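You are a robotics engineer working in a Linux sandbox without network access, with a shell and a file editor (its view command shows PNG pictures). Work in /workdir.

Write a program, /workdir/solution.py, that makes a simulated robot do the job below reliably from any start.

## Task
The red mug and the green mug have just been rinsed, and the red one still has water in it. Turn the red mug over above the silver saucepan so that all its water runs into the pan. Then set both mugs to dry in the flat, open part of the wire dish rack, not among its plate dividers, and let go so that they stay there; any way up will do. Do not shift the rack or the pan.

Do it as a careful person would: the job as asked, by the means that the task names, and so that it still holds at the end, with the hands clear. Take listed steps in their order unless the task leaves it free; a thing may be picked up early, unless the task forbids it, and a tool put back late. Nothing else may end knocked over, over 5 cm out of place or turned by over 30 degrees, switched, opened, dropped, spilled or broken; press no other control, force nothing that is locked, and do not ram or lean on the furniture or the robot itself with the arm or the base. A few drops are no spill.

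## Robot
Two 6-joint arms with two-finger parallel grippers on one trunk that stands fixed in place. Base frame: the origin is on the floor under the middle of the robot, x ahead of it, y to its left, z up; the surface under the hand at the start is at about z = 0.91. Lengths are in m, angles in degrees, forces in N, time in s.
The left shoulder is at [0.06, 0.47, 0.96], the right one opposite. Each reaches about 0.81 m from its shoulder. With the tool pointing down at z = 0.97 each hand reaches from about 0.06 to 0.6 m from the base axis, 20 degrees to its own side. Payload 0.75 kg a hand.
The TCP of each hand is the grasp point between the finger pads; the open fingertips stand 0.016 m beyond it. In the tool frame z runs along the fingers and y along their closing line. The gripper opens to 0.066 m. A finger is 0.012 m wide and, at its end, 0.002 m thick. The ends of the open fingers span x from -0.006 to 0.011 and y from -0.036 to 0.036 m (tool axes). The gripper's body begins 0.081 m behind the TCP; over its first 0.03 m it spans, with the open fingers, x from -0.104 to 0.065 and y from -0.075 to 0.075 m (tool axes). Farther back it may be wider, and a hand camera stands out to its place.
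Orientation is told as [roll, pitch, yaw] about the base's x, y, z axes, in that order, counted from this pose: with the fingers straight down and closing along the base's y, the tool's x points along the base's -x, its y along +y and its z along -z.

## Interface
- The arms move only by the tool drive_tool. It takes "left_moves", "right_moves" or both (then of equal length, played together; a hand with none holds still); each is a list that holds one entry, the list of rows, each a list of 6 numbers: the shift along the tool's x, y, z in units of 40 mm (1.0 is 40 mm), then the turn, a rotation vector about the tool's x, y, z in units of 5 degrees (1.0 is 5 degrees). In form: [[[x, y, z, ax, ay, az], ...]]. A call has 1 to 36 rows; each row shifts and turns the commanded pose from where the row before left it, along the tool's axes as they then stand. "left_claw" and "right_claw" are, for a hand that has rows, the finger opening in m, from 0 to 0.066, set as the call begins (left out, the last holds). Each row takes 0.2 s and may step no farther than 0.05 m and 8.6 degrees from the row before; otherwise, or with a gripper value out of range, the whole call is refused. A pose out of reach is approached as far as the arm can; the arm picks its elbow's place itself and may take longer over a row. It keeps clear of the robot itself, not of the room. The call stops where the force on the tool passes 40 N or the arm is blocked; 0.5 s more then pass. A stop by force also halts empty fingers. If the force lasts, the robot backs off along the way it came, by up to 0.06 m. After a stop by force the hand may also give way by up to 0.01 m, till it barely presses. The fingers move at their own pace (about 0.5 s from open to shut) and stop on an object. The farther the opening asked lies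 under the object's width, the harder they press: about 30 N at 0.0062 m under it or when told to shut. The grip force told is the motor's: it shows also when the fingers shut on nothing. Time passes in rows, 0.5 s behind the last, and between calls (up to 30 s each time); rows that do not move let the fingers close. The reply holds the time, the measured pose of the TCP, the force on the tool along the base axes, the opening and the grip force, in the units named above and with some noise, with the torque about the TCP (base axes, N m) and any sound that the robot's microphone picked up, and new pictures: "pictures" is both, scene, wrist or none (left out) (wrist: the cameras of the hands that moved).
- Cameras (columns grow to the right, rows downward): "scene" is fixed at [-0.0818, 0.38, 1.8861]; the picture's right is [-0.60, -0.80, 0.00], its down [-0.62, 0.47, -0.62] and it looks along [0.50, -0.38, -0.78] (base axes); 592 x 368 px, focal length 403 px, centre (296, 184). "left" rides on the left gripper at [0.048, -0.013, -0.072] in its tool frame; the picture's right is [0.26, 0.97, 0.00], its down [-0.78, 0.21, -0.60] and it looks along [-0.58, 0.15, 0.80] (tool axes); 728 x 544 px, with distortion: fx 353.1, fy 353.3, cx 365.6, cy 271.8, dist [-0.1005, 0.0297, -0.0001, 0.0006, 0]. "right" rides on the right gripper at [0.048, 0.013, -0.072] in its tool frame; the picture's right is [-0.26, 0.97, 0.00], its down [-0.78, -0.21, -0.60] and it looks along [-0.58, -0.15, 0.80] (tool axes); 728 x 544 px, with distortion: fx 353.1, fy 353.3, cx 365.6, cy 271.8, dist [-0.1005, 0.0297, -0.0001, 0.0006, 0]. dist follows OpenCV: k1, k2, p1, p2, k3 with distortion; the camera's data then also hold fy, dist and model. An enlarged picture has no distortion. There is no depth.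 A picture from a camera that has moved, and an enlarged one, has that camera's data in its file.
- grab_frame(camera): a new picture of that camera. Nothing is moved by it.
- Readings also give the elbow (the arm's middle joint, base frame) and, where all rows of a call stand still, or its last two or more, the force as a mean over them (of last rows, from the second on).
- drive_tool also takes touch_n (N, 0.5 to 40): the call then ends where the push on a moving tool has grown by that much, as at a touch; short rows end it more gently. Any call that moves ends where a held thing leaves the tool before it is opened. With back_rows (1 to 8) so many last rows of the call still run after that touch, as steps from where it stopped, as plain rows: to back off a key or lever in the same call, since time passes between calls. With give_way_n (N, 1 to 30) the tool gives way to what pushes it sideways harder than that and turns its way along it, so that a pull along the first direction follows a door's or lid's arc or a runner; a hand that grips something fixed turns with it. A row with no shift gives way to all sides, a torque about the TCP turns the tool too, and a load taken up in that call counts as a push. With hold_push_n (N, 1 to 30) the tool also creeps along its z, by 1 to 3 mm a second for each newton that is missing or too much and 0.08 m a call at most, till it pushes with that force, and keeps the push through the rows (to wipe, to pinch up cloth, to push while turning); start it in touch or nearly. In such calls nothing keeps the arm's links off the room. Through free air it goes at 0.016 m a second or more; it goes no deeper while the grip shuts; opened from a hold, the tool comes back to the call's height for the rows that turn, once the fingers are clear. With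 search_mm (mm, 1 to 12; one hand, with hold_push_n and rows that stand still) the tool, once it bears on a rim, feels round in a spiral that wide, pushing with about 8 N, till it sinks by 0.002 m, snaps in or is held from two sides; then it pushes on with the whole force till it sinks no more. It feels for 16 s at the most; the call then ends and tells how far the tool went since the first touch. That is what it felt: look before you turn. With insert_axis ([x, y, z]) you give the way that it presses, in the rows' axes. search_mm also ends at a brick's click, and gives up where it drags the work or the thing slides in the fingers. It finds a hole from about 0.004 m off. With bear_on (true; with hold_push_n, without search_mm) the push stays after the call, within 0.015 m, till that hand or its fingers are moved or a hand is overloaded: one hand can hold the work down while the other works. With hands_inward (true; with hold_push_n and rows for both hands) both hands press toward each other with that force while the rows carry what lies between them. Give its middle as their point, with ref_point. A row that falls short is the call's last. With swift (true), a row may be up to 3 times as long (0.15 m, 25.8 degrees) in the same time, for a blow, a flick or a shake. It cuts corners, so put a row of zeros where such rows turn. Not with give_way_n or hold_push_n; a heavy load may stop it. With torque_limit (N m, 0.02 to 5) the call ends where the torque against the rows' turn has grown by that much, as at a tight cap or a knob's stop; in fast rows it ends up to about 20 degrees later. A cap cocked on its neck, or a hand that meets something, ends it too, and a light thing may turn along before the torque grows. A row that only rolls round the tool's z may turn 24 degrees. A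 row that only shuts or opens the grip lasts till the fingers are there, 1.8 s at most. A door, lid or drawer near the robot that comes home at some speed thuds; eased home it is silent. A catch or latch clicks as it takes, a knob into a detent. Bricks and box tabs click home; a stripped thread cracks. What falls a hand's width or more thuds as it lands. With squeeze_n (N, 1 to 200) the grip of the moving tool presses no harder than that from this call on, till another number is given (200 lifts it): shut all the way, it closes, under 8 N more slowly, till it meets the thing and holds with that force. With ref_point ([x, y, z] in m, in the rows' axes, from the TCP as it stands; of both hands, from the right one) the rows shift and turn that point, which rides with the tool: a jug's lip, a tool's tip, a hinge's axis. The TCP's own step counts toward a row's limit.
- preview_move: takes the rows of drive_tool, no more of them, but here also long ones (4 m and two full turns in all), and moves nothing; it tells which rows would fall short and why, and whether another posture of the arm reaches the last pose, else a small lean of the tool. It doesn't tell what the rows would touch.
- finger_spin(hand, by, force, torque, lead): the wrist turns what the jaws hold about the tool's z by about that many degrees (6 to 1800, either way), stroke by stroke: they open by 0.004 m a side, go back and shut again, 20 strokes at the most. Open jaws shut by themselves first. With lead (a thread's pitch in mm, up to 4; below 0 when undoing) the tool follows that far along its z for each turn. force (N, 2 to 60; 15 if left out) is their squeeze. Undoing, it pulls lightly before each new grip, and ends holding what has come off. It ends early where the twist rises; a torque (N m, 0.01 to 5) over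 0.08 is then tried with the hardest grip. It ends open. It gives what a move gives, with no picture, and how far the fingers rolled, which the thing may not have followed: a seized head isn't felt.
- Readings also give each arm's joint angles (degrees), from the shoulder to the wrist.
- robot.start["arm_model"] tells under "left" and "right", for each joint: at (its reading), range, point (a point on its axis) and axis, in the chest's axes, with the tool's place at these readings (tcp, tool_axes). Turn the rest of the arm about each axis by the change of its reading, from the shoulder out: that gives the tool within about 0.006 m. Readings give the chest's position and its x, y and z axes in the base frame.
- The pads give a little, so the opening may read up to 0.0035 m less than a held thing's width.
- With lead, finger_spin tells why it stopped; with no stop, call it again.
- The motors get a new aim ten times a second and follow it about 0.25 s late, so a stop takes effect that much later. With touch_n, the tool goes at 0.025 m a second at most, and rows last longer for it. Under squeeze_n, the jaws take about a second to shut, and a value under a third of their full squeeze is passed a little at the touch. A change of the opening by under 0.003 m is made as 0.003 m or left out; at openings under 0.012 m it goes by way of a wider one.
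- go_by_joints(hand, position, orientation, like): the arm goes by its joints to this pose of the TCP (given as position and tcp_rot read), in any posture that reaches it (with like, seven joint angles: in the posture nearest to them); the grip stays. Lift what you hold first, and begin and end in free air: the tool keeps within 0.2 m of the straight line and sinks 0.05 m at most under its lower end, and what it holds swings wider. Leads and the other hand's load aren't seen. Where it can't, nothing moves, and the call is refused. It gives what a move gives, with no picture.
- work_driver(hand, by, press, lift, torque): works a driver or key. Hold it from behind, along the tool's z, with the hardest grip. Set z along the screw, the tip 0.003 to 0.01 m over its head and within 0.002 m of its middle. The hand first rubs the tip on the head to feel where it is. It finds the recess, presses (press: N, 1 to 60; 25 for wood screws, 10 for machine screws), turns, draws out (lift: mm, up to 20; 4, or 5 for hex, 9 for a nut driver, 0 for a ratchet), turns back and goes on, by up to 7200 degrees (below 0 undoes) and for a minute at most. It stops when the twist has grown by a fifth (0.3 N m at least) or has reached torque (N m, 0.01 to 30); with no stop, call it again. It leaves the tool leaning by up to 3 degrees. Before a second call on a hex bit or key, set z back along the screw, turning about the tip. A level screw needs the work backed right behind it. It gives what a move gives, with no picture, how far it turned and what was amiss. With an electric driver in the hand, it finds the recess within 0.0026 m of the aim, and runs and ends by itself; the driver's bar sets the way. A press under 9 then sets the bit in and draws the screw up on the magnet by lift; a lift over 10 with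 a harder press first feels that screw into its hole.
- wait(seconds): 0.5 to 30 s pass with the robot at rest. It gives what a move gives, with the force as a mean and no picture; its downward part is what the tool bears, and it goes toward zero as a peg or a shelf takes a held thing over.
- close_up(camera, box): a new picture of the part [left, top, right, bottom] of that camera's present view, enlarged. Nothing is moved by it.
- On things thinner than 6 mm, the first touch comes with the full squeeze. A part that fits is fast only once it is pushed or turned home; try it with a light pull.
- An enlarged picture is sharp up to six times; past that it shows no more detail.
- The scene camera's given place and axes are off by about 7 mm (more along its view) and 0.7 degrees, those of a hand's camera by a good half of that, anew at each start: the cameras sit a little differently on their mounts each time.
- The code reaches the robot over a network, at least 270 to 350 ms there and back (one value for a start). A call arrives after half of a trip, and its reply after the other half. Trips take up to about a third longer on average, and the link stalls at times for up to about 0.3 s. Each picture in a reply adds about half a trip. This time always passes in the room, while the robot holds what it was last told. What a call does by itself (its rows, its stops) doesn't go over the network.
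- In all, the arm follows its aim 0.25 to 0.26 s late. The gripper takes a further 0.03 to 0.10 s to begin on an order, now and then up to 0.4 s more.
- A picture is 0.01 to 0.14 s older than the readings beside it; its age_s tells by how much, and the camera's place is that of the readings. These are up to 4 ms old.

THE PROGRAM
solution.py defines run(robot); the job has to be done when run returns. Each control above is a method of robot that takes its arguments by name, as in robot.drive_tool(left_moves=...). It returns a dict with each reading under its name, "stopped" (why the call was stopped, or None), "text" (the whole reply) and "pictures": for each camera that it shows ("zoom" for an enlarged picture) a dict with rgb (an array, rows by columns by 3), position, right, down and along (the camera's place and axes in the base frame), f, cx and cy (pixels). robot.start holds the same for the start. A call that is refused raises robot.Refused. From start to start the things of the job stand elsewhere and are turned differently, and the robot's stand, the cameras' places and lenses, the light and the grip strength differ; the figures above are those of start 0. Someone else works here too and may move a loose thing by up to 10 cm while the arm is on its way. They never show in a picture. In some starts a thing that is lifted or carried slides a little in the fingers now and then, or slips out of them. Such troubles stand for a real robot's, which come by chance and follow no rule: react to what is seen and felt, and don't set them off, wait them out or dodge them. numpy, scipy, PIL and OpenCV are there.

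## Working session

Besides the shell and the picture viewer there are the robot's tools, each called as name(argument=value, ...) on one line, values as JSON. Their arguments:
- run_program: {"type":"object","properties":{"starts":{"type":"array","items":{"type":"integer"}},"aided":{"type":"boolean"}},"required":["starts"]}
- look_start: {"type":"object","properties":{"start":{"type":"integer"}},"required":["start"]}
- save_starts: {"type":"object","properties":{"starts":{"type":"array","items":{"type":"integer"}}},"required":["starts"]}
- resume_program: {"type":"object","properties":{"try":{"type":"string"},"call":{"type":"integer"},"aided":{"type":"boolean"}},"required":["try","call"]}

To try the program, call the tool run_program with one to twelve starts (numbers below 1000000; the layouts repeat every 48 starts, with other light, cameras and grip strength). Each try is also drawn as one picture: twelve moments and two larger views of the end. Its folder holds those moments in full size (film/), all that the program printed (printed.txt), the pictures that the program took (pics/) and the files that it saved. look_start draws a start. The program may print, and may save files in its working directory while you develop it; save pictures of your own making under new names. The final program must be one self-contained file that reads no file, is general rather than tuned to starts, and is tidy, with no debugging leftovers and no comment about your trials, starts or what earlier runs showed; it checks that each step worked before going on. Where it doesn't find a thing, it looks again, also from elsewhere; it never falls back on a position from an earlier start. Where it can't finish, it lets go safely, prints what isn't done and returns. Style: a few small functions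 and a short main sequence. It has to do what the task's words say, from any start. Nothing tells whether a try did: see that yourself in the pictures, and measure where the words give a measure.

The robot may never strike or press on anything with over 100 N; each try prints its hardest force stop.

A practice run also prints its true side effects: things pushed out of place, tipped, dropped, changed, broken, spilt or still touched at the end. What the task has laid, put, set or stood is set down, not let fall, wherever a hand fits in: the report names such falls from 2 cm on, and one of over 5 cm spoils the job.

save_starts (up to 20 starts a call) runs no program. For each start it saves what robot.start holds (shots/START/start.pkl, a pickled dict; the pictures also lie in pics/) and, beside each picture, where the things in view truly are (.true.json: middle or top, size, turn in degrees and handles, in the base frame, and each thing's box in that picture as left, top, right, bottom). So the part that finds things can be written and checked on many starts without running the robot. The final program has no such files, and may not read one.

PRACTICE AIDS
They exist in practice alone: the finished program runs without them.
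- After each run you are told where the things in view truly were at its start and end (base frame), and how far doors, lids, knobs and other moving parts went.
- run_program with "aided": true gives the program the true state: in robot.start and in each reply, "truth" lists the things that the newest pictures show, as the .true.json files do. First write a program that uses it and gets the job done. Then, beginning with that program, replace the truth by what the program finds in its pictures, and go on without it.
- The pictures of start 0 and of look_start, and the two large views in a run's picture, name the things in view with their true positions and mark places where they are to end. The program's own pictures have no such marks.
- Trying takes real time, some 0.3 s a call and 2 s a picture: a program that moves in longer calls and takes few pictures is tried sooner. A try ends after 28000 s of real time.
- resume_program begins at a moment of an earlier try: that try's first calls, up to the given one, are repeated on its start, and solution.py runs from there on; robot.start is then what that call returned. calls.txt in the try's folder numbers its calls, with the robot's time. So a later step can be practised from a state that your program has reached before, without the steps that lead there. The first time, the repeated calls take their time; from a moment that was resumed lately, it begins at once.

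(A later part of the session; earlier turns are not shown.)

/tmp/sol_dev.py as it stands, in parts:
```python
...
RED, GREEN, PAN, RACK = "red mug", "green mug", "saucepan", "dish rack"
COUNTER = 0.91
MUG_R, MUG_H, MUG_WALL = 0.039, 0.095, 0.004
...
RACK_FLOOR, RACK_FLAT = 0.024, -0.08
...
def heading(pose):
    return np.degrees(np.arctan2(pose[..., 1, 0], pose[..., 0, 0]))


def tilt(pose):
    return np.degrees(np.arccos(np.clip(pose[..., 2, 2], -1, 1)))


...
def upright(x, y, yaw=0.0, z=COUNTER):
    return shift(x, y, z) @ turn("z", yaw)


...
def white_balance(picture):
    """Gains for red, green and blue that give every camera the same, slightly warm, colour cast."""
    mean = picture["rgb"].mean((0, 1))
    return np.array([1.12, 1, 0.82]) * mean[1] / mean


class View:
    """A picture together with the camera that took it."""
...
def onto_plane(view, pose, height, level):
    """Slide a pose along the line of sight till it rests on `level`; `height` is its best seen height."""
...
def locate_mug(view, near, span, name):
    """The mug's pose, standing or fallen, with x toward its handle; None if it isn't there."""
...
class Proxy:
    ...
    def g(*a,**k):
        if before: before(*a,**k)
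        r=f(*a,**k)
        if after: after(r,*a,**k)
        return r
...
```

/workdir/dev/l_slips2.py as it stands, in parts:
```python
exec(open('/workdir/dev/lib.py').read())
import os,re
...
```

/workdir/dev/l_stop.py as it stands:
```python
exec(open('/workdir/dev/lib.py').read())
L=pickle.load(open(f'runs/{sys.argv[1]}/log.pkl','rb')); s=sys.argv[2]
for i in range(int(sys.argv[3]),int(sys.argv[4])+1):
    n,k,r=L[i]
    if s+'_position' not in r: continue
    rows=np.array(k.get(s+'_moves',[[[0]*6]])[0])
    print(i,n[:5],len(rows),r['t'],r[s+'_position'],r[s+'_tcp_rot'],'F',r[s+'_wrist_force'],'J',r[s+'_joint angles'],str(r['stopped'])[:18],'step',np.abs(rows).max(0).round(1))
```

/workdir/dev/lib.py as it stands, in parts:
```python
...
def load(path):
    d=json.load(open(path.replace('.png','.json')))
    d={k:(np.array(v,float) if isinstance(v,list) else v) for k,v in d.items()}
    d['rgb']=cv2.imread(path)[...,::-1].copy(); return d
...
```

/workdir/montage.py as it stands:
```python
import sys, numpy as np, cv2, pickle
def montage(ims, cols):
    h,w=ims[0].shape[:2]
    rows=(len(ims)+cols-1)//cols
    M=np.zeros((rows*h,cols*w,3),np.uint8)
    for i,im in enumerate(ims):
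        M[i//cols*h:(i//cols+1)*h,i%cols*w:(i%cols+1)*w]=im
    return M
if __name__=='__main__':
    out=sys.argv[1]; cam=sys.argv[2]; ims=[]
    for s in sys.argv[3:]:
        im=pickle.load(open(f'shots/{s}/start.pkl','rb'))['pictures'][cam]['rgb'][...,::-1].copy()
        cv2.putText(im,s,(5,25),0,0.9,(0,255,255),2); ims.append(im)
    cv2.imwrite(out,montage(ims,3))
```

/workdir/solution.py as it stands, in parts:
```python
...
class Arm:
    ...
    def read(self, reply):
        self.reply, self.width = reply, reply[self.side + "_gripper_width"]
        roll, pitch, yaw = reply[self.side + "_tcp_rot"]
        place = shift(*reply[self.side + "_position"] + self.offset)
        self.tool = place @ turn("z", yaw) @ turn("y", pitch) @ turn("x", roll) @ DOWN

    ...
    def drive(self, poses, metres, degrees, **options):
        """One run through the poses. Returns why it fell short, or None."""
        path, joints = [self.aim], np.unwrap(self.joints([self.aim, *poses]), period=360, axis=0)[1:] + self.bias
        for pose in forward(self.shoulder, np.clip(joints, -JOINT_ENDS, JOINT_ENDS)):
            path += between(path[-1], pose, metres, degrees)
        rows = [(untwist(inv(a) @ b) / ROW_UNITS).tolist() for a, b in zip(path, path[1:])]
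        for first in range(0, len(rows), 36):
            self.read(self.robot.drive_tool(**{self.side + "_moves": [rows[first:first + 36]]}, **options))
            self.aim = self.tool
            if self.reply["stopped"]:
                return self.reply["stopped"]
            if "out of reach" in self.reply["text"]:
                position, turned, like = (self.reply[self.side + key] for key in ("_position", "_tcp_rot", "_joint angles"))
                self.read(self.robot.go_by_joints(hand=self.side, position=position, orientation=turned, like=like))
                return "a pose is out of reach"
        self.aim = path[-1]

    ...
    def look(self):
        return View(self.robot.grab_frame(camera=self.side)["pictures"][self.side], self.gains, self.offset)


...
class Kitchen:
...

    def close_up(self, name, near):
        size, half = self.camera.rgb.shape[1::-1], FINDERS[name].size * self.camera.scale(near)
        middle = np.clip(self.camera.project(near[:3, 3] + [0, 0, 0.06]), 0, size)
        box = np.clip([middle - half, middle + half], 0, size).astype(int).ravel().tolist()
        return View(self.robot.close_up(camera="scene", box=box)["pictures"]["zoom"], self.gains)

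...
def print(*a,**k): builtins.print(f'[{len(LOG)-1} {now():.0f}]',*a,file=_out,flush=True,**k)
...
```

```bash
cd /workdir && for s in 1342 1357 1341 1354; do echo "#### $s"; grep "STOP\|Setback\|==\|Not done\|END\|SOUND" runs/042_start$s/out.txt | sed 's/the force on the tool passed.*/F/; s/; the commanded.*//; s/STOP stopped in//' | cut -c1-100 | tr '\n' ';' ; echo; grep -B6 "== pour" runs/042_start$s/out.txt | grep "plan \[" | tail -1;  done; python dev/l_stop.py 042_start1342 right 40 72 2>&1 | cut -c1-170
```

```text
#### 1342
[24 90] == pick_up right;[50 137] == pour right;[51 146]  row 9 (right hand): F;[52 148]  row 4 (right hand): F;[54 155]  row 17 (right hand): F;[55 157]  row 4 (right hand): F;[56 158]  row 3 (right hand): F;[57 160]  row 3 (right hand): F;[59 162]  row 3 (right hand): F;[68 192]  row 11 (right hand): F;[69 194]  row 5 (right hand): F;[70 196]  row 5 (right hand): F;[71 197]  row 3 (right hand): F;[72 199]  row 2 (right hand): F;[75 211]  row 14 (right hand): F;[76 213]  row 3 (right hand): F;[82 217] == put_down right;[99 266] == pick_up left;[117 305] == put_down left;[133 353] == pick_up left;[154 392] == put_down left;[171 429] END cpu 87;
[45 128] plan [0.1 2.  1.5 1.1] [111.32  38.58 148.04  60.     0.02   0.15] 1.57
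#### 1357
[24 91] == pick_up right;[42 127] == pour right;[61 188] == put_down right;[76 236] == pick_up left;[97 274] == put_down left;[116 327] == pick_up left;[136 368] == put_down left;[140 383]  row 3 (left hand): F;[141 386]  row 9 (left hand): F;[142 389]  row 9 (left hand): F;[145 394]  row 2 (left hand): F;[159 420] END cpu 81;
[37 118] plan [1.4 2.6 1.5 2.1] [ 86.24  22.34 131.52  46.02   0.     0.06] 1.03
#### 1341
[24 91] == pick_up right;[43 130] == pour right;[46 146]  row 3 (right hand): F;[47 148]  row 7 (right hand): F;[64 193] == put_down right;[80 241] == pick_up left;[95 276]  row 14 (left hand): the held thing left the tool;[95 276] Setback: the mug is not in the fingers;[99 293] == drag left;[114 333] Setback: the fallen green mug had to be turned first;[120 357] == pick_up left;[154 418] == put_down left;[169 464] == drag left;[185 513] Setback: the fallen green mug had to be turned first;[190 533] == pick_up left;[209 575] == put_down left;[222 607] END cpu 141;
[37 121] plan [1.  2.3 1.6 1.6] [121.52   0.7  142.32  47.82   0.01   0.15] 1.38
#### 1354
[24 92] == pick_up right;[62 158] == put_down right;[76 194] Setback: pouring needs another grasp;[80 207] == pick_up right;[100 242] == pour right;[122 308] == put_down right;[141 358] == pick_up left;[153 383]  row 12 (left hand): the held thing left the tool;[153 383] Setback: the mug is not in the fingers;[158 404] == pick_up left;[170 429]  row 16 (left hand): the held thing left the tool;[170 429] Setback: the mug is not in the fingers;[175 448] == pick_up left;[196 485] == put_down left;[215 535] == pick_up left;[236 571] == put_down left;[252 606] END cpu 132;
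[95 237] plan [1.  2.3 1.5 3.7] [118.77   5.68 150.    47.1    0.02   0.15] 1.44
41 drive 18 127.6 [0.587, -0.3714, 1.1555] [-0.1, -25.6, 0.6] F [-29.6, -6.2, -23.3] J [12.5, 25.0, 0.0, 39.4, -5.2, 90.5, 10.7] None step [0.1 0.5 0.  0.4 0.2 0.5]
46 drive 7 137.3 [0.5696, -0.3799, 1.1565] [0.4, -18.4, -18.5] F [2.7, -0.7, 0.9] J [13.6, 32.9, 0.0, 23.4, -9.7, 107.5, 27.7] None step [0.1 0.1 0.2 0.3 0.3 0.7]
51 drive 18 146.3 [0.5856, -0.3763, 1.148] [-9.4, -25.3, -4.3] F [-3.8, -0.9, -3.4] J [16.6, 27.8, 0.0, 36.9, -17.7, 94.6, 18.2] stopped in row 9 ( step [0.1 0.1 0.1 0.1 
52 drive 11 147.9 [0.5928, -0.3756, 1.1389] [-11.9, -26.3, -0.8] F [-7.2, -1.8, -5.0] J [17.0, 27.2, 0.0, 40.4, -19.2, 90.7, 16.6] stopped in row 4 ( step [0.1 0.1 0.1 0.
53 drive 9 150.5 [0.63, -0.3624, 1.1761] [-26.6, -35.2, 19.5] F [-27.3, -10.0, -19.8] J [19.6, 29.7, 0.0, 34.5, -26.9, 81.7, 4.2] None step [0.2 0.  0.1 0.1 0.3 0.3]
54 drive 17 154.7 [0.7099, -0.315, 1.139] [-57.0, -28.3, 55.2] F [-27.2, -11.5, -16.1] J [23.4, 39.6, 0.0, 34.6, -42.0, 59.6, -10.2] stopped in row 17  step [0.1 0.1 0.1 
55 drive 4 156.7 [0.7129, -0.3111, 1.1302] [-58.3, -27.1, 57.0] F [-33.0, -14.4, -16.8] J [23.6, 39.5, 0.0, 37.0, -43.3, 57.3, -10.0] stopped in row 4 ( step [0.1 0.2 0.1
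56 drive 3 158.2 [0.7151, -0.3086, 1.1308] [-60.3, -26.1, 59.1] F [-26.1, -12.3, -12.3] J [23.7, 39.2, 0.0, 38.4, -45.0, 55.4, -10.2] stopped in row 3 ( step [0.2 0.3 0.2
57 drive 3 159.9 [0.716, -0.3085, 1.1382] [-62.0, -26.3, 60.6] F [-25.4, -13.1, -12.6] J [23.8, 38.5, 0.0, 38.9, -46.0, 54.0, -10.1] stopped in row 3 ( step [0.1 0.3 0.2 
58 drive 2 161.2 [0.7165, -0.307, 1.1423] [-62.7, -26.1, 61.3] F [27.9, 12.8, 2.0] J [23.8, 38.6, 0.0, 38.4, -46.1, 53.8, -10.7] None step [0.2 0.4 0.3 0.2 0.2 0.1]
59 drive 15 162.5 [0.7143, -0.3046, 1.1475] [-64.6, -25.4, 63.2] F [-32.1, -13.5, -15.9] J [24.2, 37.3, 0.0, 40.7, -48.0, 52.0, -10.2] stopped in row 3 ( step [0.1 0.1 0.
60 drive 15 166.4 [0.7113, -0.2776, 1.1617] [-89.5, -5.3, 82.0] F [26.6, 11.8, -1.5] J [25.9, 30.9, 0.0, 63.6, -95.6, 34.0, 12.4] None step [0.1 0.1 0.1 0.3 0.2 0.4]
61 drive 15 170.3 [0.6795, -0.2495, 1.1904] [-112.1, 19.9, 82.9] F [24.0, 11.9, -1.8] J [26.7, 28.2, 0.0, 76.6, -143.7, 43.7, 30.8] None step [0.  0.1 0.1 0.3 0.1 0.4]
62 drive 15 174.1 [0.6426, -0.2408, 1.2724] [-145.7, 32.5, 62.8] F [-16.9, -6.8, -5.4] J [24.6, 27.9, 0.0, 74.5, -168.6, 57.9, 25.8] None step [0.1 0.1 0.  0.3 0.1 0.3]
63 wait 1 177.0 [0.6421, -0.2411, 1.2741] [-146.1, 32.3, 62.5] F [-12.7, -6.1, -4.9] J [24.5, 27.9, 0.0, 74.3, -168.7, 58.1, 25.8] None step [0 0 0 0 0 0]
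65 drive 15 181.6 [0.6793, -0.2549, 1.1991] [-113.6, 19.8, 81.6] F [2.0, 1.2, -0.7] J [26.4, 28.0, 0.0, 76.0, -144.0, 44.5, 30.5] None step [0.1 0.1 0.1 0.3 0.2 0.3]
66 drive 15 185.5 [0.7061, -0.2748, 1.1648] [-89.6, -4.7, 82.4] F [-22.8, -9.2, -6.4] J [26.3, 29.9, 0.0, 64.8, -96.1, 34.2, 12.3] None step [0.  0.1 0.1 0.3 0.1 0.3]
67 drive 15 189.3 [0.7067, -0.3108, 1.1728] [-64.0, -28.1, 62.1] F [-31.7, -15.3, -17.2] J [23.8, 35.8, 0.0, 38.5, -45.5, 54.1, -11.1] None step [0.1 0.1 0.1 0.3 0.2 0.4]
68 drive 17 192.2 [0.6853, -0.3362, 1.1502] [-44.8, -32.7, 41.2] F [-25.8, -10.4, -14.3] J [21.7, 38.3, 0.0, 29.9, -34.6, 70.6, -6.6] stopped in row 11  step [0.1 0.1 0.1
69 drive 8 194.0 [0.6729, -0.3409, 1.135] [-38.2, -32.1, 33.9] F [-29.7, -11.5, -16.3] J [21.3, 37.1, 0.0, 32.5, -32.2, 74.0, -2.5] stopped in row 5 ( step [0.1 0.1 0.2 0
70 drive 5 195.7 [0.6583, -0.3461, 1.1365] [-32.9, -31.8, 27.6] F [-30.5, -12.5, -19.7] J [20.9, 35.8, 0.0, 32.5, -29.8, 78.2, 0.1] stopped in row 5 ( step [0.1 0.2 0.3 0
71 drive 3 197.3 [0.6499, -0.3512, 1.144] [-29.8, -32.9, 24.1] F [5.5, 1.4, 7.0] J [20.2, 33.8, 0.0, 34.0, -28.2, 79.1, 2.2] stopped in row 3 ( step [0.  0.2 0.3 0.1 0.  
72 drive 2 198.8 [0.6426, -0.3538, 1.1436] [-28.6, -32.0, 22.3] F [-5.2, -2.2, -0.3] J [20.2, 32.8, 0.0, 35.3, -27.9, 80.3, 3.0] stopped in row 2 ( step [0.  0.3 0.4 0.  
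```

```bash
cd /workdir && cat src/*.py > solution.py && python - <<'E'
import ast,re,collections
s=open('solution.py').read(); t=ast.parse(s)
names=[n.name for n in ast.walk(t) if isinstance(n,(ast.FunctionDef,ast.ClassDef))]+[x.id for n in t.body if isinstance(n,ast.Assign) for tg in n.targets for x in ast.walk(tg) if isinstance(x,ast.Name)]
print('unused:',[n for n in names if len(re.findall(r'\b'+n+r'\b',s))<2])
print('lines',s.count('\n'),'max',max(map(len,s.split('\n'))))
print([l for l in s.split('\n') if re.search(r'open\(|pickle|truth|print\(',l)])
E
grep -n "#" solution.py | cut -c1-160; md5sum solution.py; ls -d runs/*_start3[0-9][0-9][0-9] shots/3[0-9][0-9][0-9] 2>/dev/null
```

```text
unused: ['MUG_WALL']
lines 1161 max 139
['        print("Not done: the red mug has fallen over, and what it held is spilt")', '            print("Setback:", setback)', '        print("Not done:", step.__doc__)']
26:# ---------------------------------------------------------------- geometry
122:# ---------------------------------------------------------------- pictures
218:# ---------------------------------------------------------------- mugs
222:LIP, RIM, SOLE, FOOT = (0.0372, 0.0948), (0.0387, 0.094), (0.034, 0.0), (0.038, 0.004)  # radius and height
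328:# ---------------------------------------------------------------- saucepan
368:# ---------------------------------------------------------------- dish rack
369:# Its frame: x along the long side, y from the flat part toward the plate dividers.
452:# ---------------------------------------------------------------- arms
453:# Joints: base yaw, upper arm and forearm from the vertical, forearm roll, wrist bend, tool roll.
454:# Moving things are sets of balls (x, y, z, radius).
620:# ---------------------------------------------------------------- planning
621:# A plan is rated by its margins (0 is the limit, 1 is comfortable) and a cost. Standing things are solid under their top.
822:# ---------------------------------------------------------------- keeping track of things
943:# ---------------------------------------------------------------- handling the mugs
1098:# ---------------------------------------------------------------- the job
6f64a29f754d2c66d498d26178bfceec  solution.py
```

run_program(starts=[3001,3006,3011,3015,3020,3024,3029,3033,3038,3042,3045,3047])

```text
start 3001: the program ran to its end; ended at 397 s after 144 calls; force stops 0; side effects: none; picture: runs/043_start3001/film.png
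truly, at the start (base frame, m): mug middle [0.344, 0.0, 0.957], turned -151.0 degrees; saucepan middle [0.43, -0.178, 0.977], turned 175.0 degrees; dish rack top [0.586, 0.198, 0.934], turned -94.0 degrees; mug middle [0.352, 0.251, 0.957], turned 110.0 degrees; tumbler middle [0.6, -0.425, 0.956], turned -90.0 degrees; mug middle [0.61, -0.56, 0.957], turned -120.0 degrees; mug middle [0.43, -0.818, 0.957], turned -90.0 degrees
truly, at the end (base frame, m): mug middle [0.577, 0.119, 0.981], turned -114.0 degrees; saucepan middle [0.43, -0.178, 0.977], turned 175.0 degrees; mug middle [0.6, 0.284, 0.981], turned -119.0 degrees; mug middle [0.43, -0.818, 0.957], turned -90.0 degrees
truly, parts that move: soap dispenser pump slides from 0 (shut) to 13 (open) mm: -0 at the start, -0 to -0 on the way, -0 at the end

start 3006: the program ran to its end; ended at 447 s after 161 calls; force stops 0; side effects: none; picture: runs/043_start3006/film.png
truly, at the start (base frame, m): mug middle [0.282, -0.099, 0.957], turned 98.0 degrees; saucepan middle [0.676, -0.267, 0.977], turned -3.0 degrees; dish rack top [0.537, 0.15, 0.934], turned -90.0 degrees; mug middle [0.333, 0.217, 0.957], turned -57.0 degrees; tumbler middle [0.55, -0.425, 0.956], turned -90.0 degrees; mug middle [0.56, -0.56, 0.957], turned -120.0 degrees; mug middle [0.38, -0.818, 0.957], turned -90.0 degrees
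truly, at the end (base frame, m): mug middle [0.552, 0.157, 0.981], turned 38.0 degrees; saucepan middle [0.676, -0.267, 0.977], turned -3.0 degrees; mug middle [0.543, 0.277, 0.981], turned -58.0 degrees; mug middle [0.38, -0.818, 0.957], turned -90.0 degrees
Setback: the mug is not in the fingers

start 3011: the program ran to its end; ended at 452 s after 165 calls; force stops 0; side effects: none; picture: runs/043_start3011/film.png
truly, at the start (base frame, m): mug middle [0.422, -0.056, 0.957], turned 95.0 degrees; saucepan middle [0.689, -0.248, 0.977], turned 13.0 degrees; dish rack top [0.739, 0.149, 0.934], turned 92.0 degrees; mug middle [0.396, 0.234, 0.957], turned -29.0 degrees; tumbler middle [0.6, -0.475, 0.956], turned -90.0 degrees; mug middle [0.61, -0.61, 0.957], turned -120.0 degrees
truly, at the end (base frame, m): mug middle [0.735, 0.166, 0.981], turned 19.0 degrees; saucepan middle [0.689, -0.248, 0.977], turned 13.0 degrees; mug middle [0.737, 0.279, 0.981], turned 49.0 degrees; mug middle [0.43, -0.868, 0.957], turned -90.0 degrees
truly, parts that move: soap dispenser pump slides from 0 (shut) to 13 (open) mm: -0 at the start, -0 to -0 on the way, -0 at the end
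Setback: the green mug has been moved

start 3015: the program ran to its end; ended at 634 s after 241 calls; force stops 0; side effects: none; picture: runs/043_start3015/film.png
truly, at the start (base frame, m): mug middle [0.372, -0.161, 0.957], turned -83.0 degrees; saucepan middle [0.652, -0.25, 0.977], turned 0.0 degrees; dish rack top [0.587, 0.1, 0.934], turned -90.0 degrees; mug middle [0.336, 0.019, 0.957], turned 103.0 degrees; tumbler middle [0.6, -0.475, 0.956], turned -90.0 degrees; mug middle [0.61, -0.61, 0.957], turned -120.0 degrees
truly, at the end (base frame, m): mug middle [0.575, 0.063, 0.981], turned -112.0 degrees; saucepan middle [0.652, -0.25, 0.977], turned 0.0 degrees; mug middle [0.582, 0.231, 0.981], turned 127.0 degrees; mug middle [0.43, -0.868, 0.957], turned -90.0 degrees
Setback: the green mug has been moved
Setback: the mug slid to the fingertips and was put back
Setback: a mug is not yet in the flat part of the rack

start 3020: the program ran to its end; ended at 418 s after 157 calls; force stops 0; side effects: none; picture: runs/043_start3020/film.png
truly, at the start (base frame, m): mug middle [0.351, -0.101, 0.957], turned 134.0 degrees; saucepan middle [0.664, -0.207, 0.977], turned 7.0 degrees; dish rack top [0.746, 0.172, 0.934], turned 88.0 degrees; mug middle [0.38, 0.184, 0.957], turned -72.0 degrees; tumbler middle [0.6, -0.425, 0.956], turned -90.0 degrees; mug middle [0.61, -0.56, 0.957], turned -120.0 degrees; mug middle [0.43, -0.818, 0.957], turned -90.0 degrees
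truly, at the end (base frame, m): mug middle [0.725, 0.189, 0.981], turned 105.0 degrees; saucepan middle [0.664, -0.207, 0.977], turned 7.0 degrees; dish rack top [0.746, 0.172, 0.934], turned 88.0 degrees; mug middle [0.761, 0.277, 0.981], turned 9.0 degrees; mug middle [0.43, -0.818, 0.957], turned -90.0 degrees
truly, parts that move: crockery cupboard drawer slides from 0 (shut) to 487 (open) mm: 0 at the start, 0 to 0 on the way, 0 at the end; soap dispenser pump slides from 0 (shut) to 13 (open) mm: -0 at the start, -0 to -0 on the way, -0 at the end

start 3024: the program ran to its end; ended at 463 s after 177 calls; force stops 0; side effects: red mug was dropped, not set down; mug was let fall 11 cm into its place; picture: runs/043_start3024/film.png
truly, at the start (base frame, m): mug middle [0.363, 0.128, 0.957], turned 138.0 degrees; saucepan middle [0.415, -0.15, 0.977], turned -179.0 degrees; dish rack top [0.537, 0.2, 0.934], turned -90.0 degrees; mug middle [0.322, 0.291, 0.957], turned -169.0 degrees; mug middle [0.56, -0.51, 0.957], turned -120.0 degrees; tumbler middle [0.55, -0.375, 0.956], turned -90.0 degrees; mug middle [0.38, -0.768, 0.957], turned -90.0 degrees; teapot lid middle [0.6, -0.724, 1.039], turned -90.0 degrees; crockery cupboard drawer middle [0.49, -0.545, 0.785], slid to 0.0 (shut 0.0, open 0.487); teapot middle [0.6, -0.72, 0.969], turned -90.0 degrees; measuring jug middle [0.71, -0.46, 0.982], turned -110.0 degrees
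truly, at the end (base frame, m): mug middle [0.532, 0.167, 0.981], turned 117.0 degrees; saucepan middle [0.415, -0.15, 0.977], turned -179.0 degrees; dish rack top [0.537, 0.2, 0.934], turned -90.0 degrees; mug middle [0.578, 0.34, 0.981], turned -66.0 degrees; mug middle [0.38, -0.768, 0.957], turned -90.0 degrees
truly, parts that move: crockery cupboard drawer slides from 0 (shut) to 487 (open) mm: 0 at the start, 0 to 0 on the way, 0 at the end; dishwasher program dial turns from 0 (shut) to 240 (open) degrees: 0 at the start, 0 to 0 on the way, 0 at the end; spray bottle trigger turns from 0 (shut) to 20 (open) degrees: -0 at the start, -0 to -0 on the way, -0 at the end; kettle switch turns from 0 (shut) to 14 (open) degrees: 0 at the start, 0 to 0 on the way, 0 at the end; kettle lid turns from 0 (shut) to 82 (open) degrees: -0 at the start, -0 to -0 on the way, -0 at the end
Setback: the mug is not in the fingers

start 3029: the program ran to its end; ended at 407 s after 153 calls; force stops 0; side effects: none; picture: runs/043_start3029/film.png
truly, at the start (base frame, m): mug middle [0.322, -0.036, 0.957], turned 44.0 degrees; saucepan middle [0.656, -0.142, 0.977], turned 8.0 degrees; dish rack top [0.537, 0.2, 0.934], turned -90.0 degrees; mug middle [0.366, 0.124, 0.957], turned -173.0 degrees; mug middle [0.56, -0.51, 0.957], turned -120.0 degrees; tumbler middle [0.55, -0.375, 0.956], turned -90.0 degrees; mug middle [0.38, -0.768, 0.957], turned -90.0 degrees; teapot lid middle [0.6, -0.724, 1.039], turned -90.0 degrees; teapot middle [0.6, -0.72, 0.969], turned -90.0 degrees
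truly, at the end (base frame, m): mug middle [0.552, 0.158, 0.981], turned 44.0 degrees; saucepan middle [0.656, -0.142, 0.977], turned 8.0 degrees; dish rack top [0.537, 0.2, 0.934], turned -90.0 degrees; mug middle [0.551, 0.299, 0.981], turned -109.0 degrees; mug middle [0.38, -0.768, 0.957], turned -90.0 degrees
truly, parts that move: kettle lid turns from 0 (shut) to 82 (open) degrees: -0 at the start, -0 to -0 on the way, -0 at the end

start 3033: the program ran to its end; ended at 389 s after 145 calls; force stops 0; side effects: none; picture: runs/043_start3033/film.png
truly, at the start (base frame, m): mug middle [0.382, 0.001, 0.957], turned -166.0 degrees; saucepan middle [0.547, -0.223, 0.977], turned -2.0 degrees; dish rack top [0.587, 0.2, 0.934], turned -90.0 degrees; mug middle [0.408, 0.319, 0.957], turned 79.0 degrees; mug middle [0.43, -0.768, 0.957], turned -90.0 degrees; mug middle [0.61, -0.51, 0.957], turned -120.0 degrees; tumbler middle [0.6, -0.375, 0.956], turned -90.0 degrees; teapot lid middle [0.65, -0.724, 1.039], turned -90.0 degrees; crockery cupboard drawer middle [0.54, -0.545, 0.785], slid to 0.0 (shut 0.0, open 0.487)
truly, at the end (base frame, m): mug middle [0.591, 0.2, 0.981], turned -116.0 degrees; saucepan middle [0.547, -0.223, 0.977], turned -2.0 degrees; dish rack top [0.587, 0.2, 0.934], turned -90.0 degrees; mug middle [0.594, 0.357, 0.981], turned 25.0 degrees; mug middle [0.43, -0.768, 0.957], turned -90.0 degrees
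truly, parts that move: crockery cupboard drawer slides from 0 (shut) to 487 (open) mm: 0 at the start, 0 to 0 on the way, 0 at the end

start 3038: the program ran to its end; ended at 421 s after 158 calls; force stops 0; side effects: none; picture: runs/043_start3038/film.png
truly, at the start (base frame, m): mug middle [0.381, -0.042, 0.957], turned -36.0 degrees; saucepan middle [0.462, -0.236, 0.977], turned 173.0 degrees; dish rack top [0.755, 0.188, 0.934], turned 85.0 degrees; mug middle [0.346, 0.198, 0.957], turned -17.0 degrees; tumbler middle [0.6, -0.475, 0.956], turned -90.0 degrees; mug middle [0.61, -0.61, 0.957], turned -120.0 degrees
truly, at the end (base frame, m): mug middle [0.779, 0.201, 0.981], turned 35.0 degrees; saucepan middle [0.462, -0.236, 0.977], turned 173.0 degrees; dish rack top [0.755, 0.188, 0.934], turned 85.0 degrees; mug middle [0.743, 0.307, 0.981], turned -52.0 degrees; mug middle [0.43, -0.868, 0.957], turned -90.0 degrees
truly, parts that move: soap dispenser pump slides from 0 (shut) to 13 (open) mm: -0 at the start, -0 to -0 on the way, -0 at the end

start 3042: the program ran to its end; ended at 425 s after 163 calls; force stops 0; side effects: none; picture: runs/043_start3042/film.png
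truly, at the start (base frame, m): mug middle [0.401, 0.042, 0.957], turned -46.0 degrees; saucepan middle [0.684, -0.167, 0.977], turned -7.0 degrees; dish rack top [0.739, 0.233, 0.934], turned 89.0 degrees; mug middle [0.336, 0.277, 0.957], turned -60.0 degrees; mug middle [0.43, -0.768, 0.957], turned -90.0 degrees; mug middle [0.61, -0.51, 0.957], turned -120.0 degrees; tumbler middle [0.6, -0.375, 0.956], turned -90.0 degrees; teapot lid middle [0.65, -0.724, 1.039], turned -90.0 degrees; crockery cupboard drawer middle [0.54, -0.545, 0.785], slid to 0.0 (shut 0.0, open 0.487)
truly, at the end (base frame, m): mug middle [0.746, 0.23, 0.981], turned 4.0 degrees; saucepan middle [0.684, -0.167, 0.977], turned -7.0 degrees; mug middle [0.739, 0.359, 0.981], turned 45.0 degrees; mug middle [0.43, -0.768, 0.957], turned -90.0 degrees
truly, parts that move: crockery cupboard drawer slides from 0 (shut) to 487 (open) mm: 0 at the start, 0 to 0 on the way, 0 at the end; soap dispenser pump slides from 0 (shut) to 13 (open) mm: -0 at the start, -0 to -0 on the way, -0 at the end

start 3045: the program ran to its end; ended at 402 s after 151 calls; force stops 0; side effects: none; picture: runs/043_start3045/film.png
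truly, at the start (base frame, m): mug middle [0.396, -0.018, 0.957], turned 136.0 degrees; saucepan middle [0.566, -0.25, 0.977], turned -172.0 degrees; dish rack top [0.587, 0.15, 0.934], turned -90.0 degrees; mug middle [0.395, 0.13, 0.957], turned -166.0 degrees; tumbler middle [0.6, -0.425, 0.956], turned -90.0 degrees; mug middle [0.61, -0.56, 0.957], turned -120.0 degrees; mug middle [0.43, -0.818, 0.957], turned -90.0 degrees
truly, at the end (base frame, m): mug middle [0.591, 0.11, 0.981], turned -157.0 degrees; saucepan middle [0.566, -0.25, 0.977], turned -172.0 degrees; mug middle [0.588, 0.237, 0.981], turned -90.0 degrees; mug middle [0.43, -0.818, 0.957], turned -90.0 degrees

start 3047: the program ran to its end; ended at 403 s after 148 calls; force stops 0; side effects: none; picture: runs/043_start3047/film.png
truly, at the start (base frame, m): mug middle [0.331, 0.009, 0.957], turned -175.0 degrees; saucepan middle [0.602, -0.15, 0.977], turned 0.0 degrees; dish rack top [0.542, 0.273, 0.934], turned -91.0 degrees; mug middle [0.298, 0.26, 0.957], turned 30.0 degrees; mug middle [0.56, -0.51, 0.957], turned -120.0 degrees; tumbler middle [0.55, -0.375, 0.956], turned -90.0 degrees; mug middle [0.38, -0.768, 0.957], turned -90.0 degrees; teapot lid middle [0.6, -0.724, 1.039], turned -90.0 degrees; teapot middle [0.6, -0.72, 0.969], turned -90.0 degrees; dish rack middle [0.625, 0.271, 0.973], turned -91.0 degrees; measuring jug middle [0.71, -0.46, 0.982], turned -110.0 degrees
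truly, at the end (base frame, m): mug middle [0.547, 0.268, 0.981], turned -100.0 degrees; saucepan middle [0.602, -0.15, 0.977], turned 0.0 degrees; mug middle [0.562, 0.402, 0.981], turned -43.0 degrees; mug middle [0.38, -0.768, 0.957], turned -90.0 degrees
```

```bash
cd /workdir; md5sum solution.py; cat runs/043_start3024/printed.txt; ls runs/043_start3024 runs/043_start3024/film; ls runs/043_start3024/pics | grep png | tr '\n' ' '; cat runs/043_start3024/calls.txt | cut -c1-60 | awk '{printf "%s|", $0} END {print ""}' | sed 's/drive_tool/D/g; s/grab_frame/G/g; s/close_up/Z/g; s/ s / /g'
```

```text
6f64a29f754d2c66d498d26178bfceec  solution.py
Setback: the mug is not in the fingers
runs/043_start3024:
calls.txt
film
film.png
pics
printed.txt
solution.py

runs/043_start3024/film:
00_0s.png
01_18s.png
02_33s.png
03_84s.png
04_110s.png
05_142s.png
06_172s.png
07_223s.png
08_275s.png
09_346s.png
10_392s.png
11_463s.png
000_left.png 000_right.png 000_scene.png 005_scene.png 006_zoom.png 007_scene.png 008_zoom.png 009_scene.png 010_zoom.png 011_scene.png 012_zoom.png 015_left.png 021_right.png 025_zoom.png 029_right.png 033_right.png 039_right.png 043_right.png 051_right.png 054_zoom.png 055_zoom.png 057_zoom.png 058_right.png 063_zoom.png 064_zoom.png 065_zoom.png 066_right.png 076_right.png 087_zoom.png 088_zoom.png 089_zoom.png 090_right.png 106_zoom.png 107_zoom.png 109_left.png 112_left.png 115_left.png 117_left.png 122_left.png 126_zoom.png 127_zoom.png 129_zoom.png 130_left.png 141_zoom.png 142_zoom.png 146_left.png 149_left.png 151_left.png 153_left.png 158_left.png 163_zoom.png 164_scene.png 165_zoom.png 168_left.png 170_left.png 174_left.png 177_left.png 184_left.png 188_zoom.png 189_zoom.png 190_zoom.png 191_left.png 205_zoom.png 206_zoom.png 207_zoom.png 208_zoom.png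 209_zoom.png 1 5.4 D|2 10.8 D|3 11.2 G|4 14.8 Z|5 18.0 G|6 19.8 Z|7 20.4 G|8 21.3 Z|9 23.3 G|10 24.2 Z|11 33.1 D|12 33.5 G|13 44.4 D|14 52.8 D|15 57.2 D|16 57.6 G|17 69.2 D|18 73.6 D|19 74.0 Z|20 83.8 D|21 88.0 D|22 88.4 G|23 98.3 D|24 99.7 D|25 100.0 G|26 103.3 D|27 104.6 D|28 105.9 D|29 107.1 D|30 107.5 G|31 109.2 D|32 110.4 D|33 110.8 G|34 112.3 D|35 113.6 D|36 114.8 D|37 116.1 D|38 118.2 D|39 124.0 D|40 124.4 G|41 130.4 D|42 130.8 Z|43 134.4 Z|44 135.0 Z|45 136.8 G|46 141.7 D|47 143.0 D|48 144.2 D|49 144.6 Z|50 148.2 Z|51 148.9 Z|52 150.9 G|53 155.1 D|54 158.6 D|55 162.1 D|56 165.6 D|57 169.2 D|58 172.1 wait|59 172.4 G|60 176.3 D|61 180.0 D|62 183.3 D|63 186.6 D|64 190.1 D|65 197.7 D|66 199.1 D|67 200.4 D|68 200.8 Z|69 205.1 Z|70 205.8 Z|71 207.8 G|72 211.2 D|73 212.5 D|74 213.8 D|75 215.4 D|76 216.7 D|77 218.1 D|78 219.6 D|79 221.2 D|80 222.9 D|81 226.4 D|82 234.6 D|83 238.7 D|84 239.0 Z|85 241.1 Z|86 249.7 D|87 250.0 G|88 258.6 D|89 258.9 G|90 262.2 D|91 263.5 D|92 263.8 G|93 265.5 D|94 265.9 G|95 267.4 D|96 269.7 D|97 275.4 D|98 275.8 G|99 283.6 D|100 284.9 D|101 286.2 D|102 286.5 Z|103 290.8 Z|104 291.4 Z|105 293.2 G|106 296.9 D|107 298.4 D|108 299.6 D|109 301.1 D|110 302.2 D|111 303.5 D|112 305.2 D|113 308.4 D|114 315.9 D|115 316.3 Z|116 318.2 Z|117 327.7 D|118 329.6 D|119 329.9 G|120 337.9 D|121 339.2 D|122 339.5 G|123 342.4 D|124 342.7 G|125 344.5 D|126 344.8 G|127 346.3 D|128 348.4 D|129 354.0 D|130 354.4 G|131 359.1 D|132 367.2 D|133 369.6 D|134 370.0 Z|135 371.8 G|136 372.8 Z|137 382.2 D|138 383.2 D|139 383.6 G|140 391.2 D|141 391.5 G|142 394.5 D|143 395.8 D|144 396.1 G|145 397.9 D|146 399.2 D|147 399.5 G|148 401.1 D|149 402.3 D|150 403.6 D|151 404.8 D|152 406.9 D|153 411.4 D|154 411.8 G|155 415.8 D|156 417.0 D|157 417.4 Z|158 421.5 Z|159 422.2 Z|160 424.1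 G|161 427.6 D|162 428.9 D|163 430.1 D|164 431.6 D|165 432.8 D|166 434.1 D|167 435.4 D|168 436.9 D|169 438.6 D|170 442.0 D|171 450.1 D|172 452.6 D|173 453.0 Z|174 454.9 Z|175 456.9 Z|176 460.6 Z|177 462.2 Z|
```

View /workdir/runs/043_start3024/film.png

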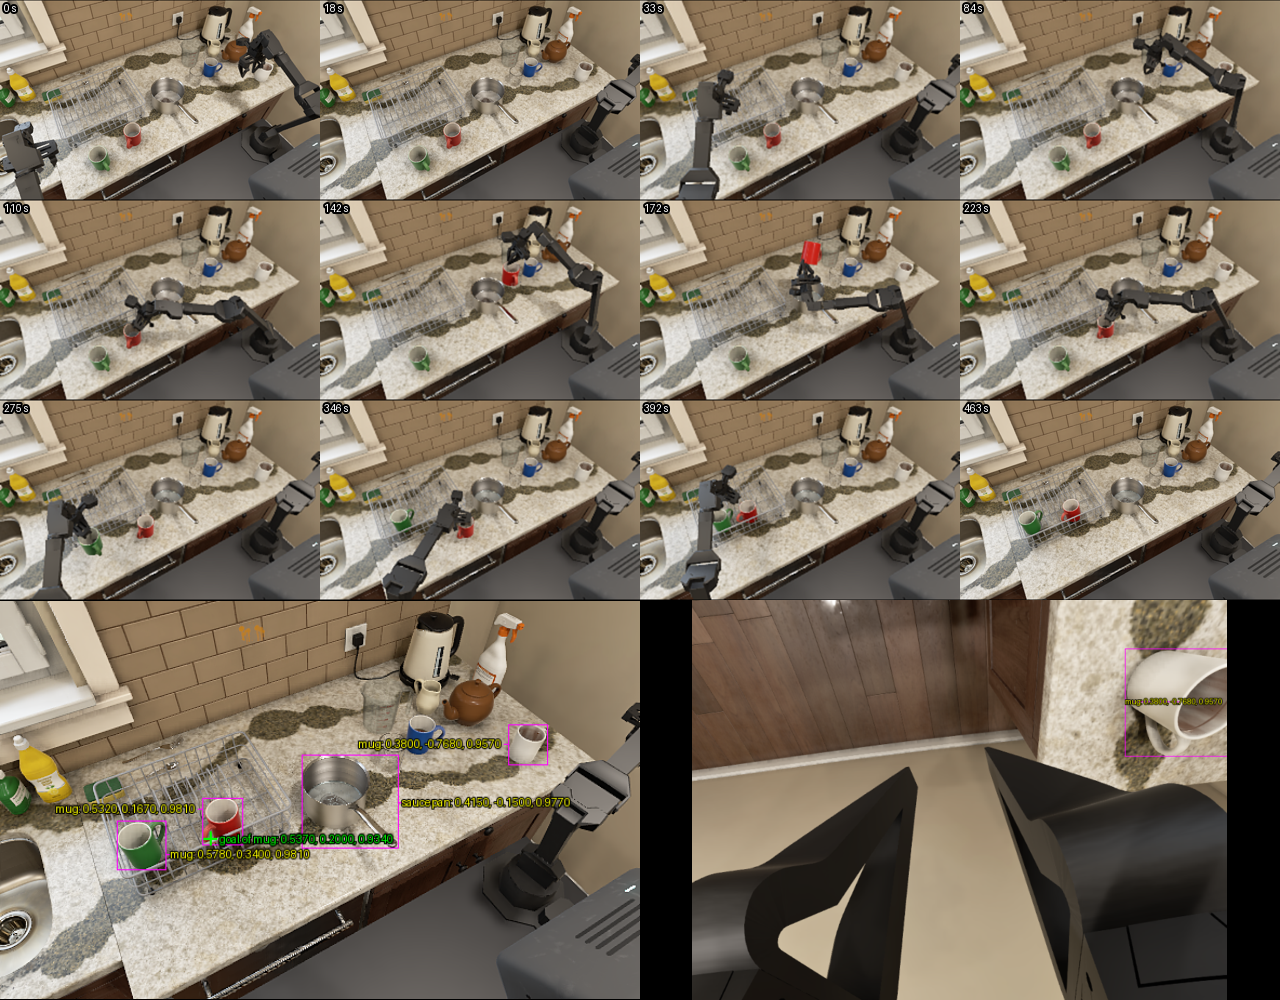

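```bash
cd /workdir && cat > dev/l_sheet.py <<'E'
exec(open('/workdir/dev/lib.py').read())
ims=[]
for n in sys.argv[2:]:
    f=glob.glob(f'runs/{sys.argv[1]}/pics/{int(n):03d}_*.png')[0]; im=cv2.imread(f); k=min(400/im.shape[1],300/im.shape[0])
    im=cv2.resize(im,None,fx=k,fy=k,interpolation=cv2.INTER_AREA); c=np.zeros((300,400,3),np.uint8); c[:im.shape[0],:im.shape[1]]=im[:300,:400]
    cv2.putText(c,str(n),(3,20),0,0.7,(0,255,255),2); ims.append(c)
cv2.imwrite('v/g.png',montage(ims,4))
E
python dev/l_sheet.py 043_start3024 141 158 164 165 168 177 184 188 191 205 207 208; python - <<'E'
exec(open('/workdir/dev/lib.py').read())
G=white_balance(load('runs/043_start3024/pics/000_scene.png'))
for n,name,near in ((141,GREEN,(0.55,0.3)),(165,RED,(0.55,0.25)),(165,GREEN,(0.57,0.33)),(205,RED,(0.54,0.15)),(209,GREEN,(0.57,0.34))):
    v=View(load(f'runs/043_start3024/pics/{n}_zoom.png'),G); p=locate_mug(v,upright(*near),0.11,name)
    print(n,name,None if p is None else (onto_plane(v,p,MUG_H,COUNTER+RACK_FLOOR)[:3,3],heading(p).round(),tilt(p).round()))
E
```

```text
141 green mug (array([0.544, 0.307, 0.934]), np.float64(-70.0), np.float64(1.0))
165 red mug (array([0.529, 0.171, 0.934]), np.float64(109.0), np.float64(1.0))
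165 green mug (array([0.545, 0.309, 0.934]), np.float64(-66.0), np.float64(1.0))
205 red mug (array([0.528, 0.154, 0.934]), np.float64(114.0), np.float64(1.0))
209 green mug (array([0.56 , 0.357, 0.934]), np.float64(-66.0), np.float64(1.0))
```

View /workdir/v/g.png

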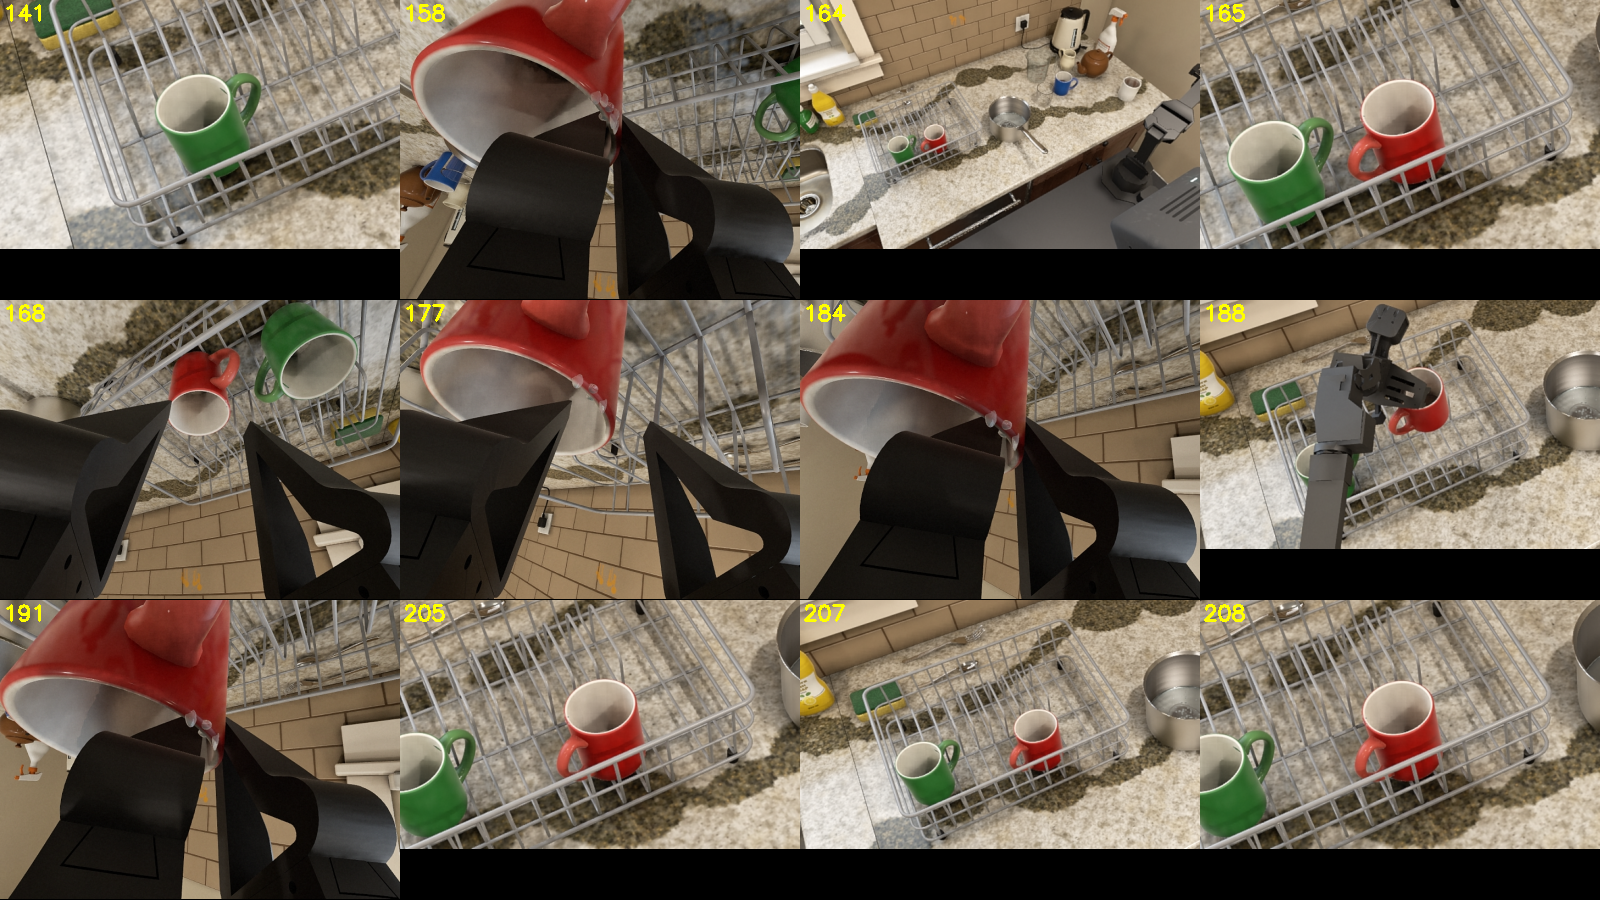

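```bash
cd /workdir && python dev/l_sheet.py 043_start3024 165 168 170 174 177 188 190 206; cat dev/x_resume.py dev/x_drop.py | head -70
```

```text
import glob,re
def restore(robot):
    """Rebuild the kitchen of the resumed try."""
    for d in sorted(glob.glob('/workdir/runs/0*_start*')):
        try: lines=open(d+'/calls.txt').read()
        except OSError: continue
        if d.split('/')[-1] not in TRIES: continue
        L=pickle.load(open(d+'/log.pkl','rb'))
        hit=[i for i,(n,k,r) in enumerate(L) if 'left_position' in r and abs(r['t']-robot.start['t'])<1.5 and norm(np.subtract(r['left_position'],robot.start['left_position']))<0.003]
        if hit: break
    now_=robot.start; robot.start=L[0][2]; K=Kitchen(robot); robot.start=now_; print('resumed',d,hit)
    for l in open(d+'/out.txt'):
        if int(l[1:].split()[0])>hit[0]: break
        m=re.search(r'locate (.*?) 0.\d+ \((\S+) (\S+) (\S+) h(\S+) t0',l)
        if m and ' 0.12 ' not in l: K.places[m[1]]=upright(float(m[2]),float(m[3]),float(m[5]),float(m[4])); K.first.setdefault(m[1],K.places[m[1]])
        m=re.search(r'align (\w+) \[(.*?)\]',l)
        if m: K.arms[m[1]=='right'].correct(np.array(m[2].split(),float)/1000)
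    for a in K.arms: a.read(now_); a.goal=a.aim=a.tool
    K.bound_for[RED]=RACK
    return K
TRIES=['025_start1114','025_start1117','025_start1150','020_start1041','019_start2','019_start21','019_start23','019_start7','018_start10']

_pick=pick_up; DROPPED=set()
def pick_up(arm,name,mug,grasp,back,pitch):
    if name in DROPPED: return _pick(arm,name,mug,grasp,back,pitch)
    mug=reach_into(arm,name,mug,grasp); DROPPED.add(name)
    arm.load,arm.grasp=name,grasp
    arm.follow([arm.goal]*5,claw=0.0)
    n=4+int(abs(mug[1,3])*1e5)%4
    arm.follow(way_up(arm,mug,back,0,pitch)[1:n]@grasp,metres=0.008)
    print('== LET SLIP',name,n,pz(arm.tool@inv(grasp)),'fingers',(mug@grasp-mug)[:2,3]/.036)
    arm.follow([arm.goal]*4,claw=0.009)
    arm.follow([arm.goal]*4,claw=0.0)
def experiment(robot):
    kitchen=Kitchen(robot); kitchen.bound_for[RED]=RACK
    for step in (survey,rack_mugs,clear_hands): print(step.__name__,persist(step,kitchen))
```

View /workdir/v/g.png

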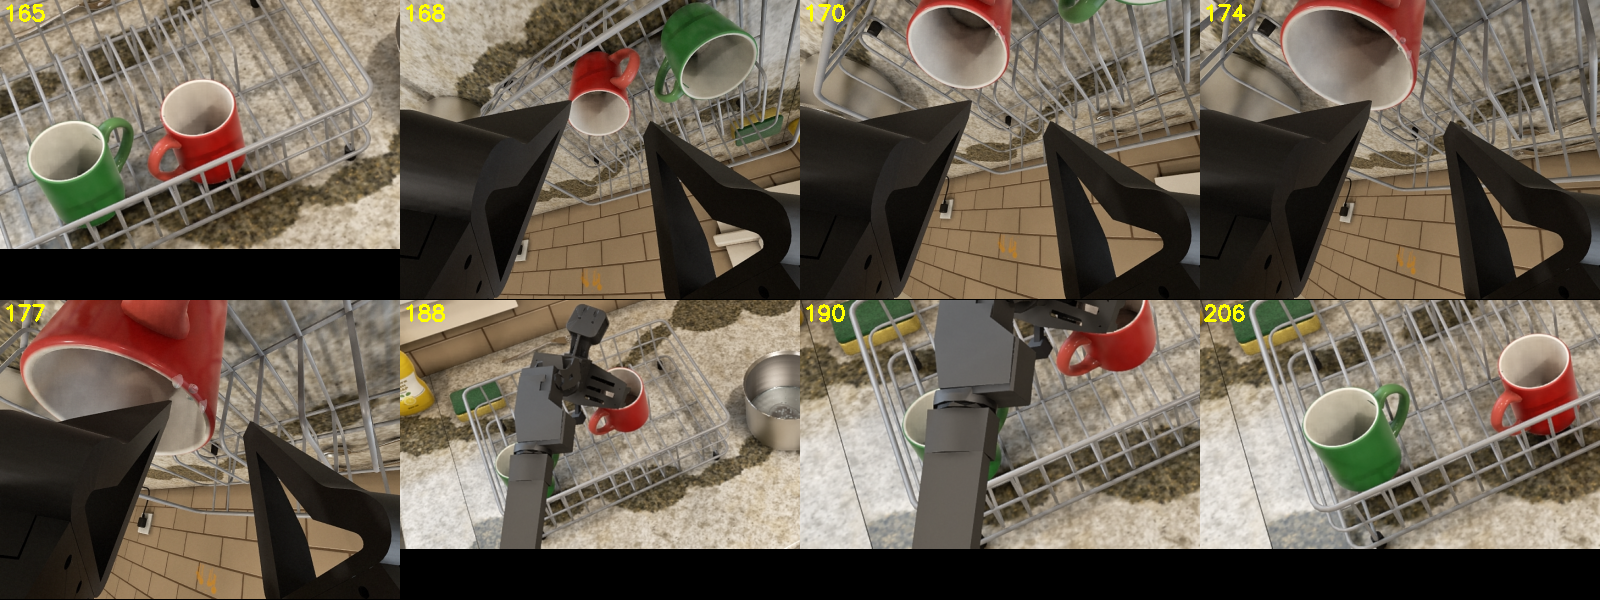

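save_starts(starts=[3024])

```text
shots/3024: start.pkl, pics/000_scene.true.json, pics/000_right.true.json, pics/000_left.true.json
```

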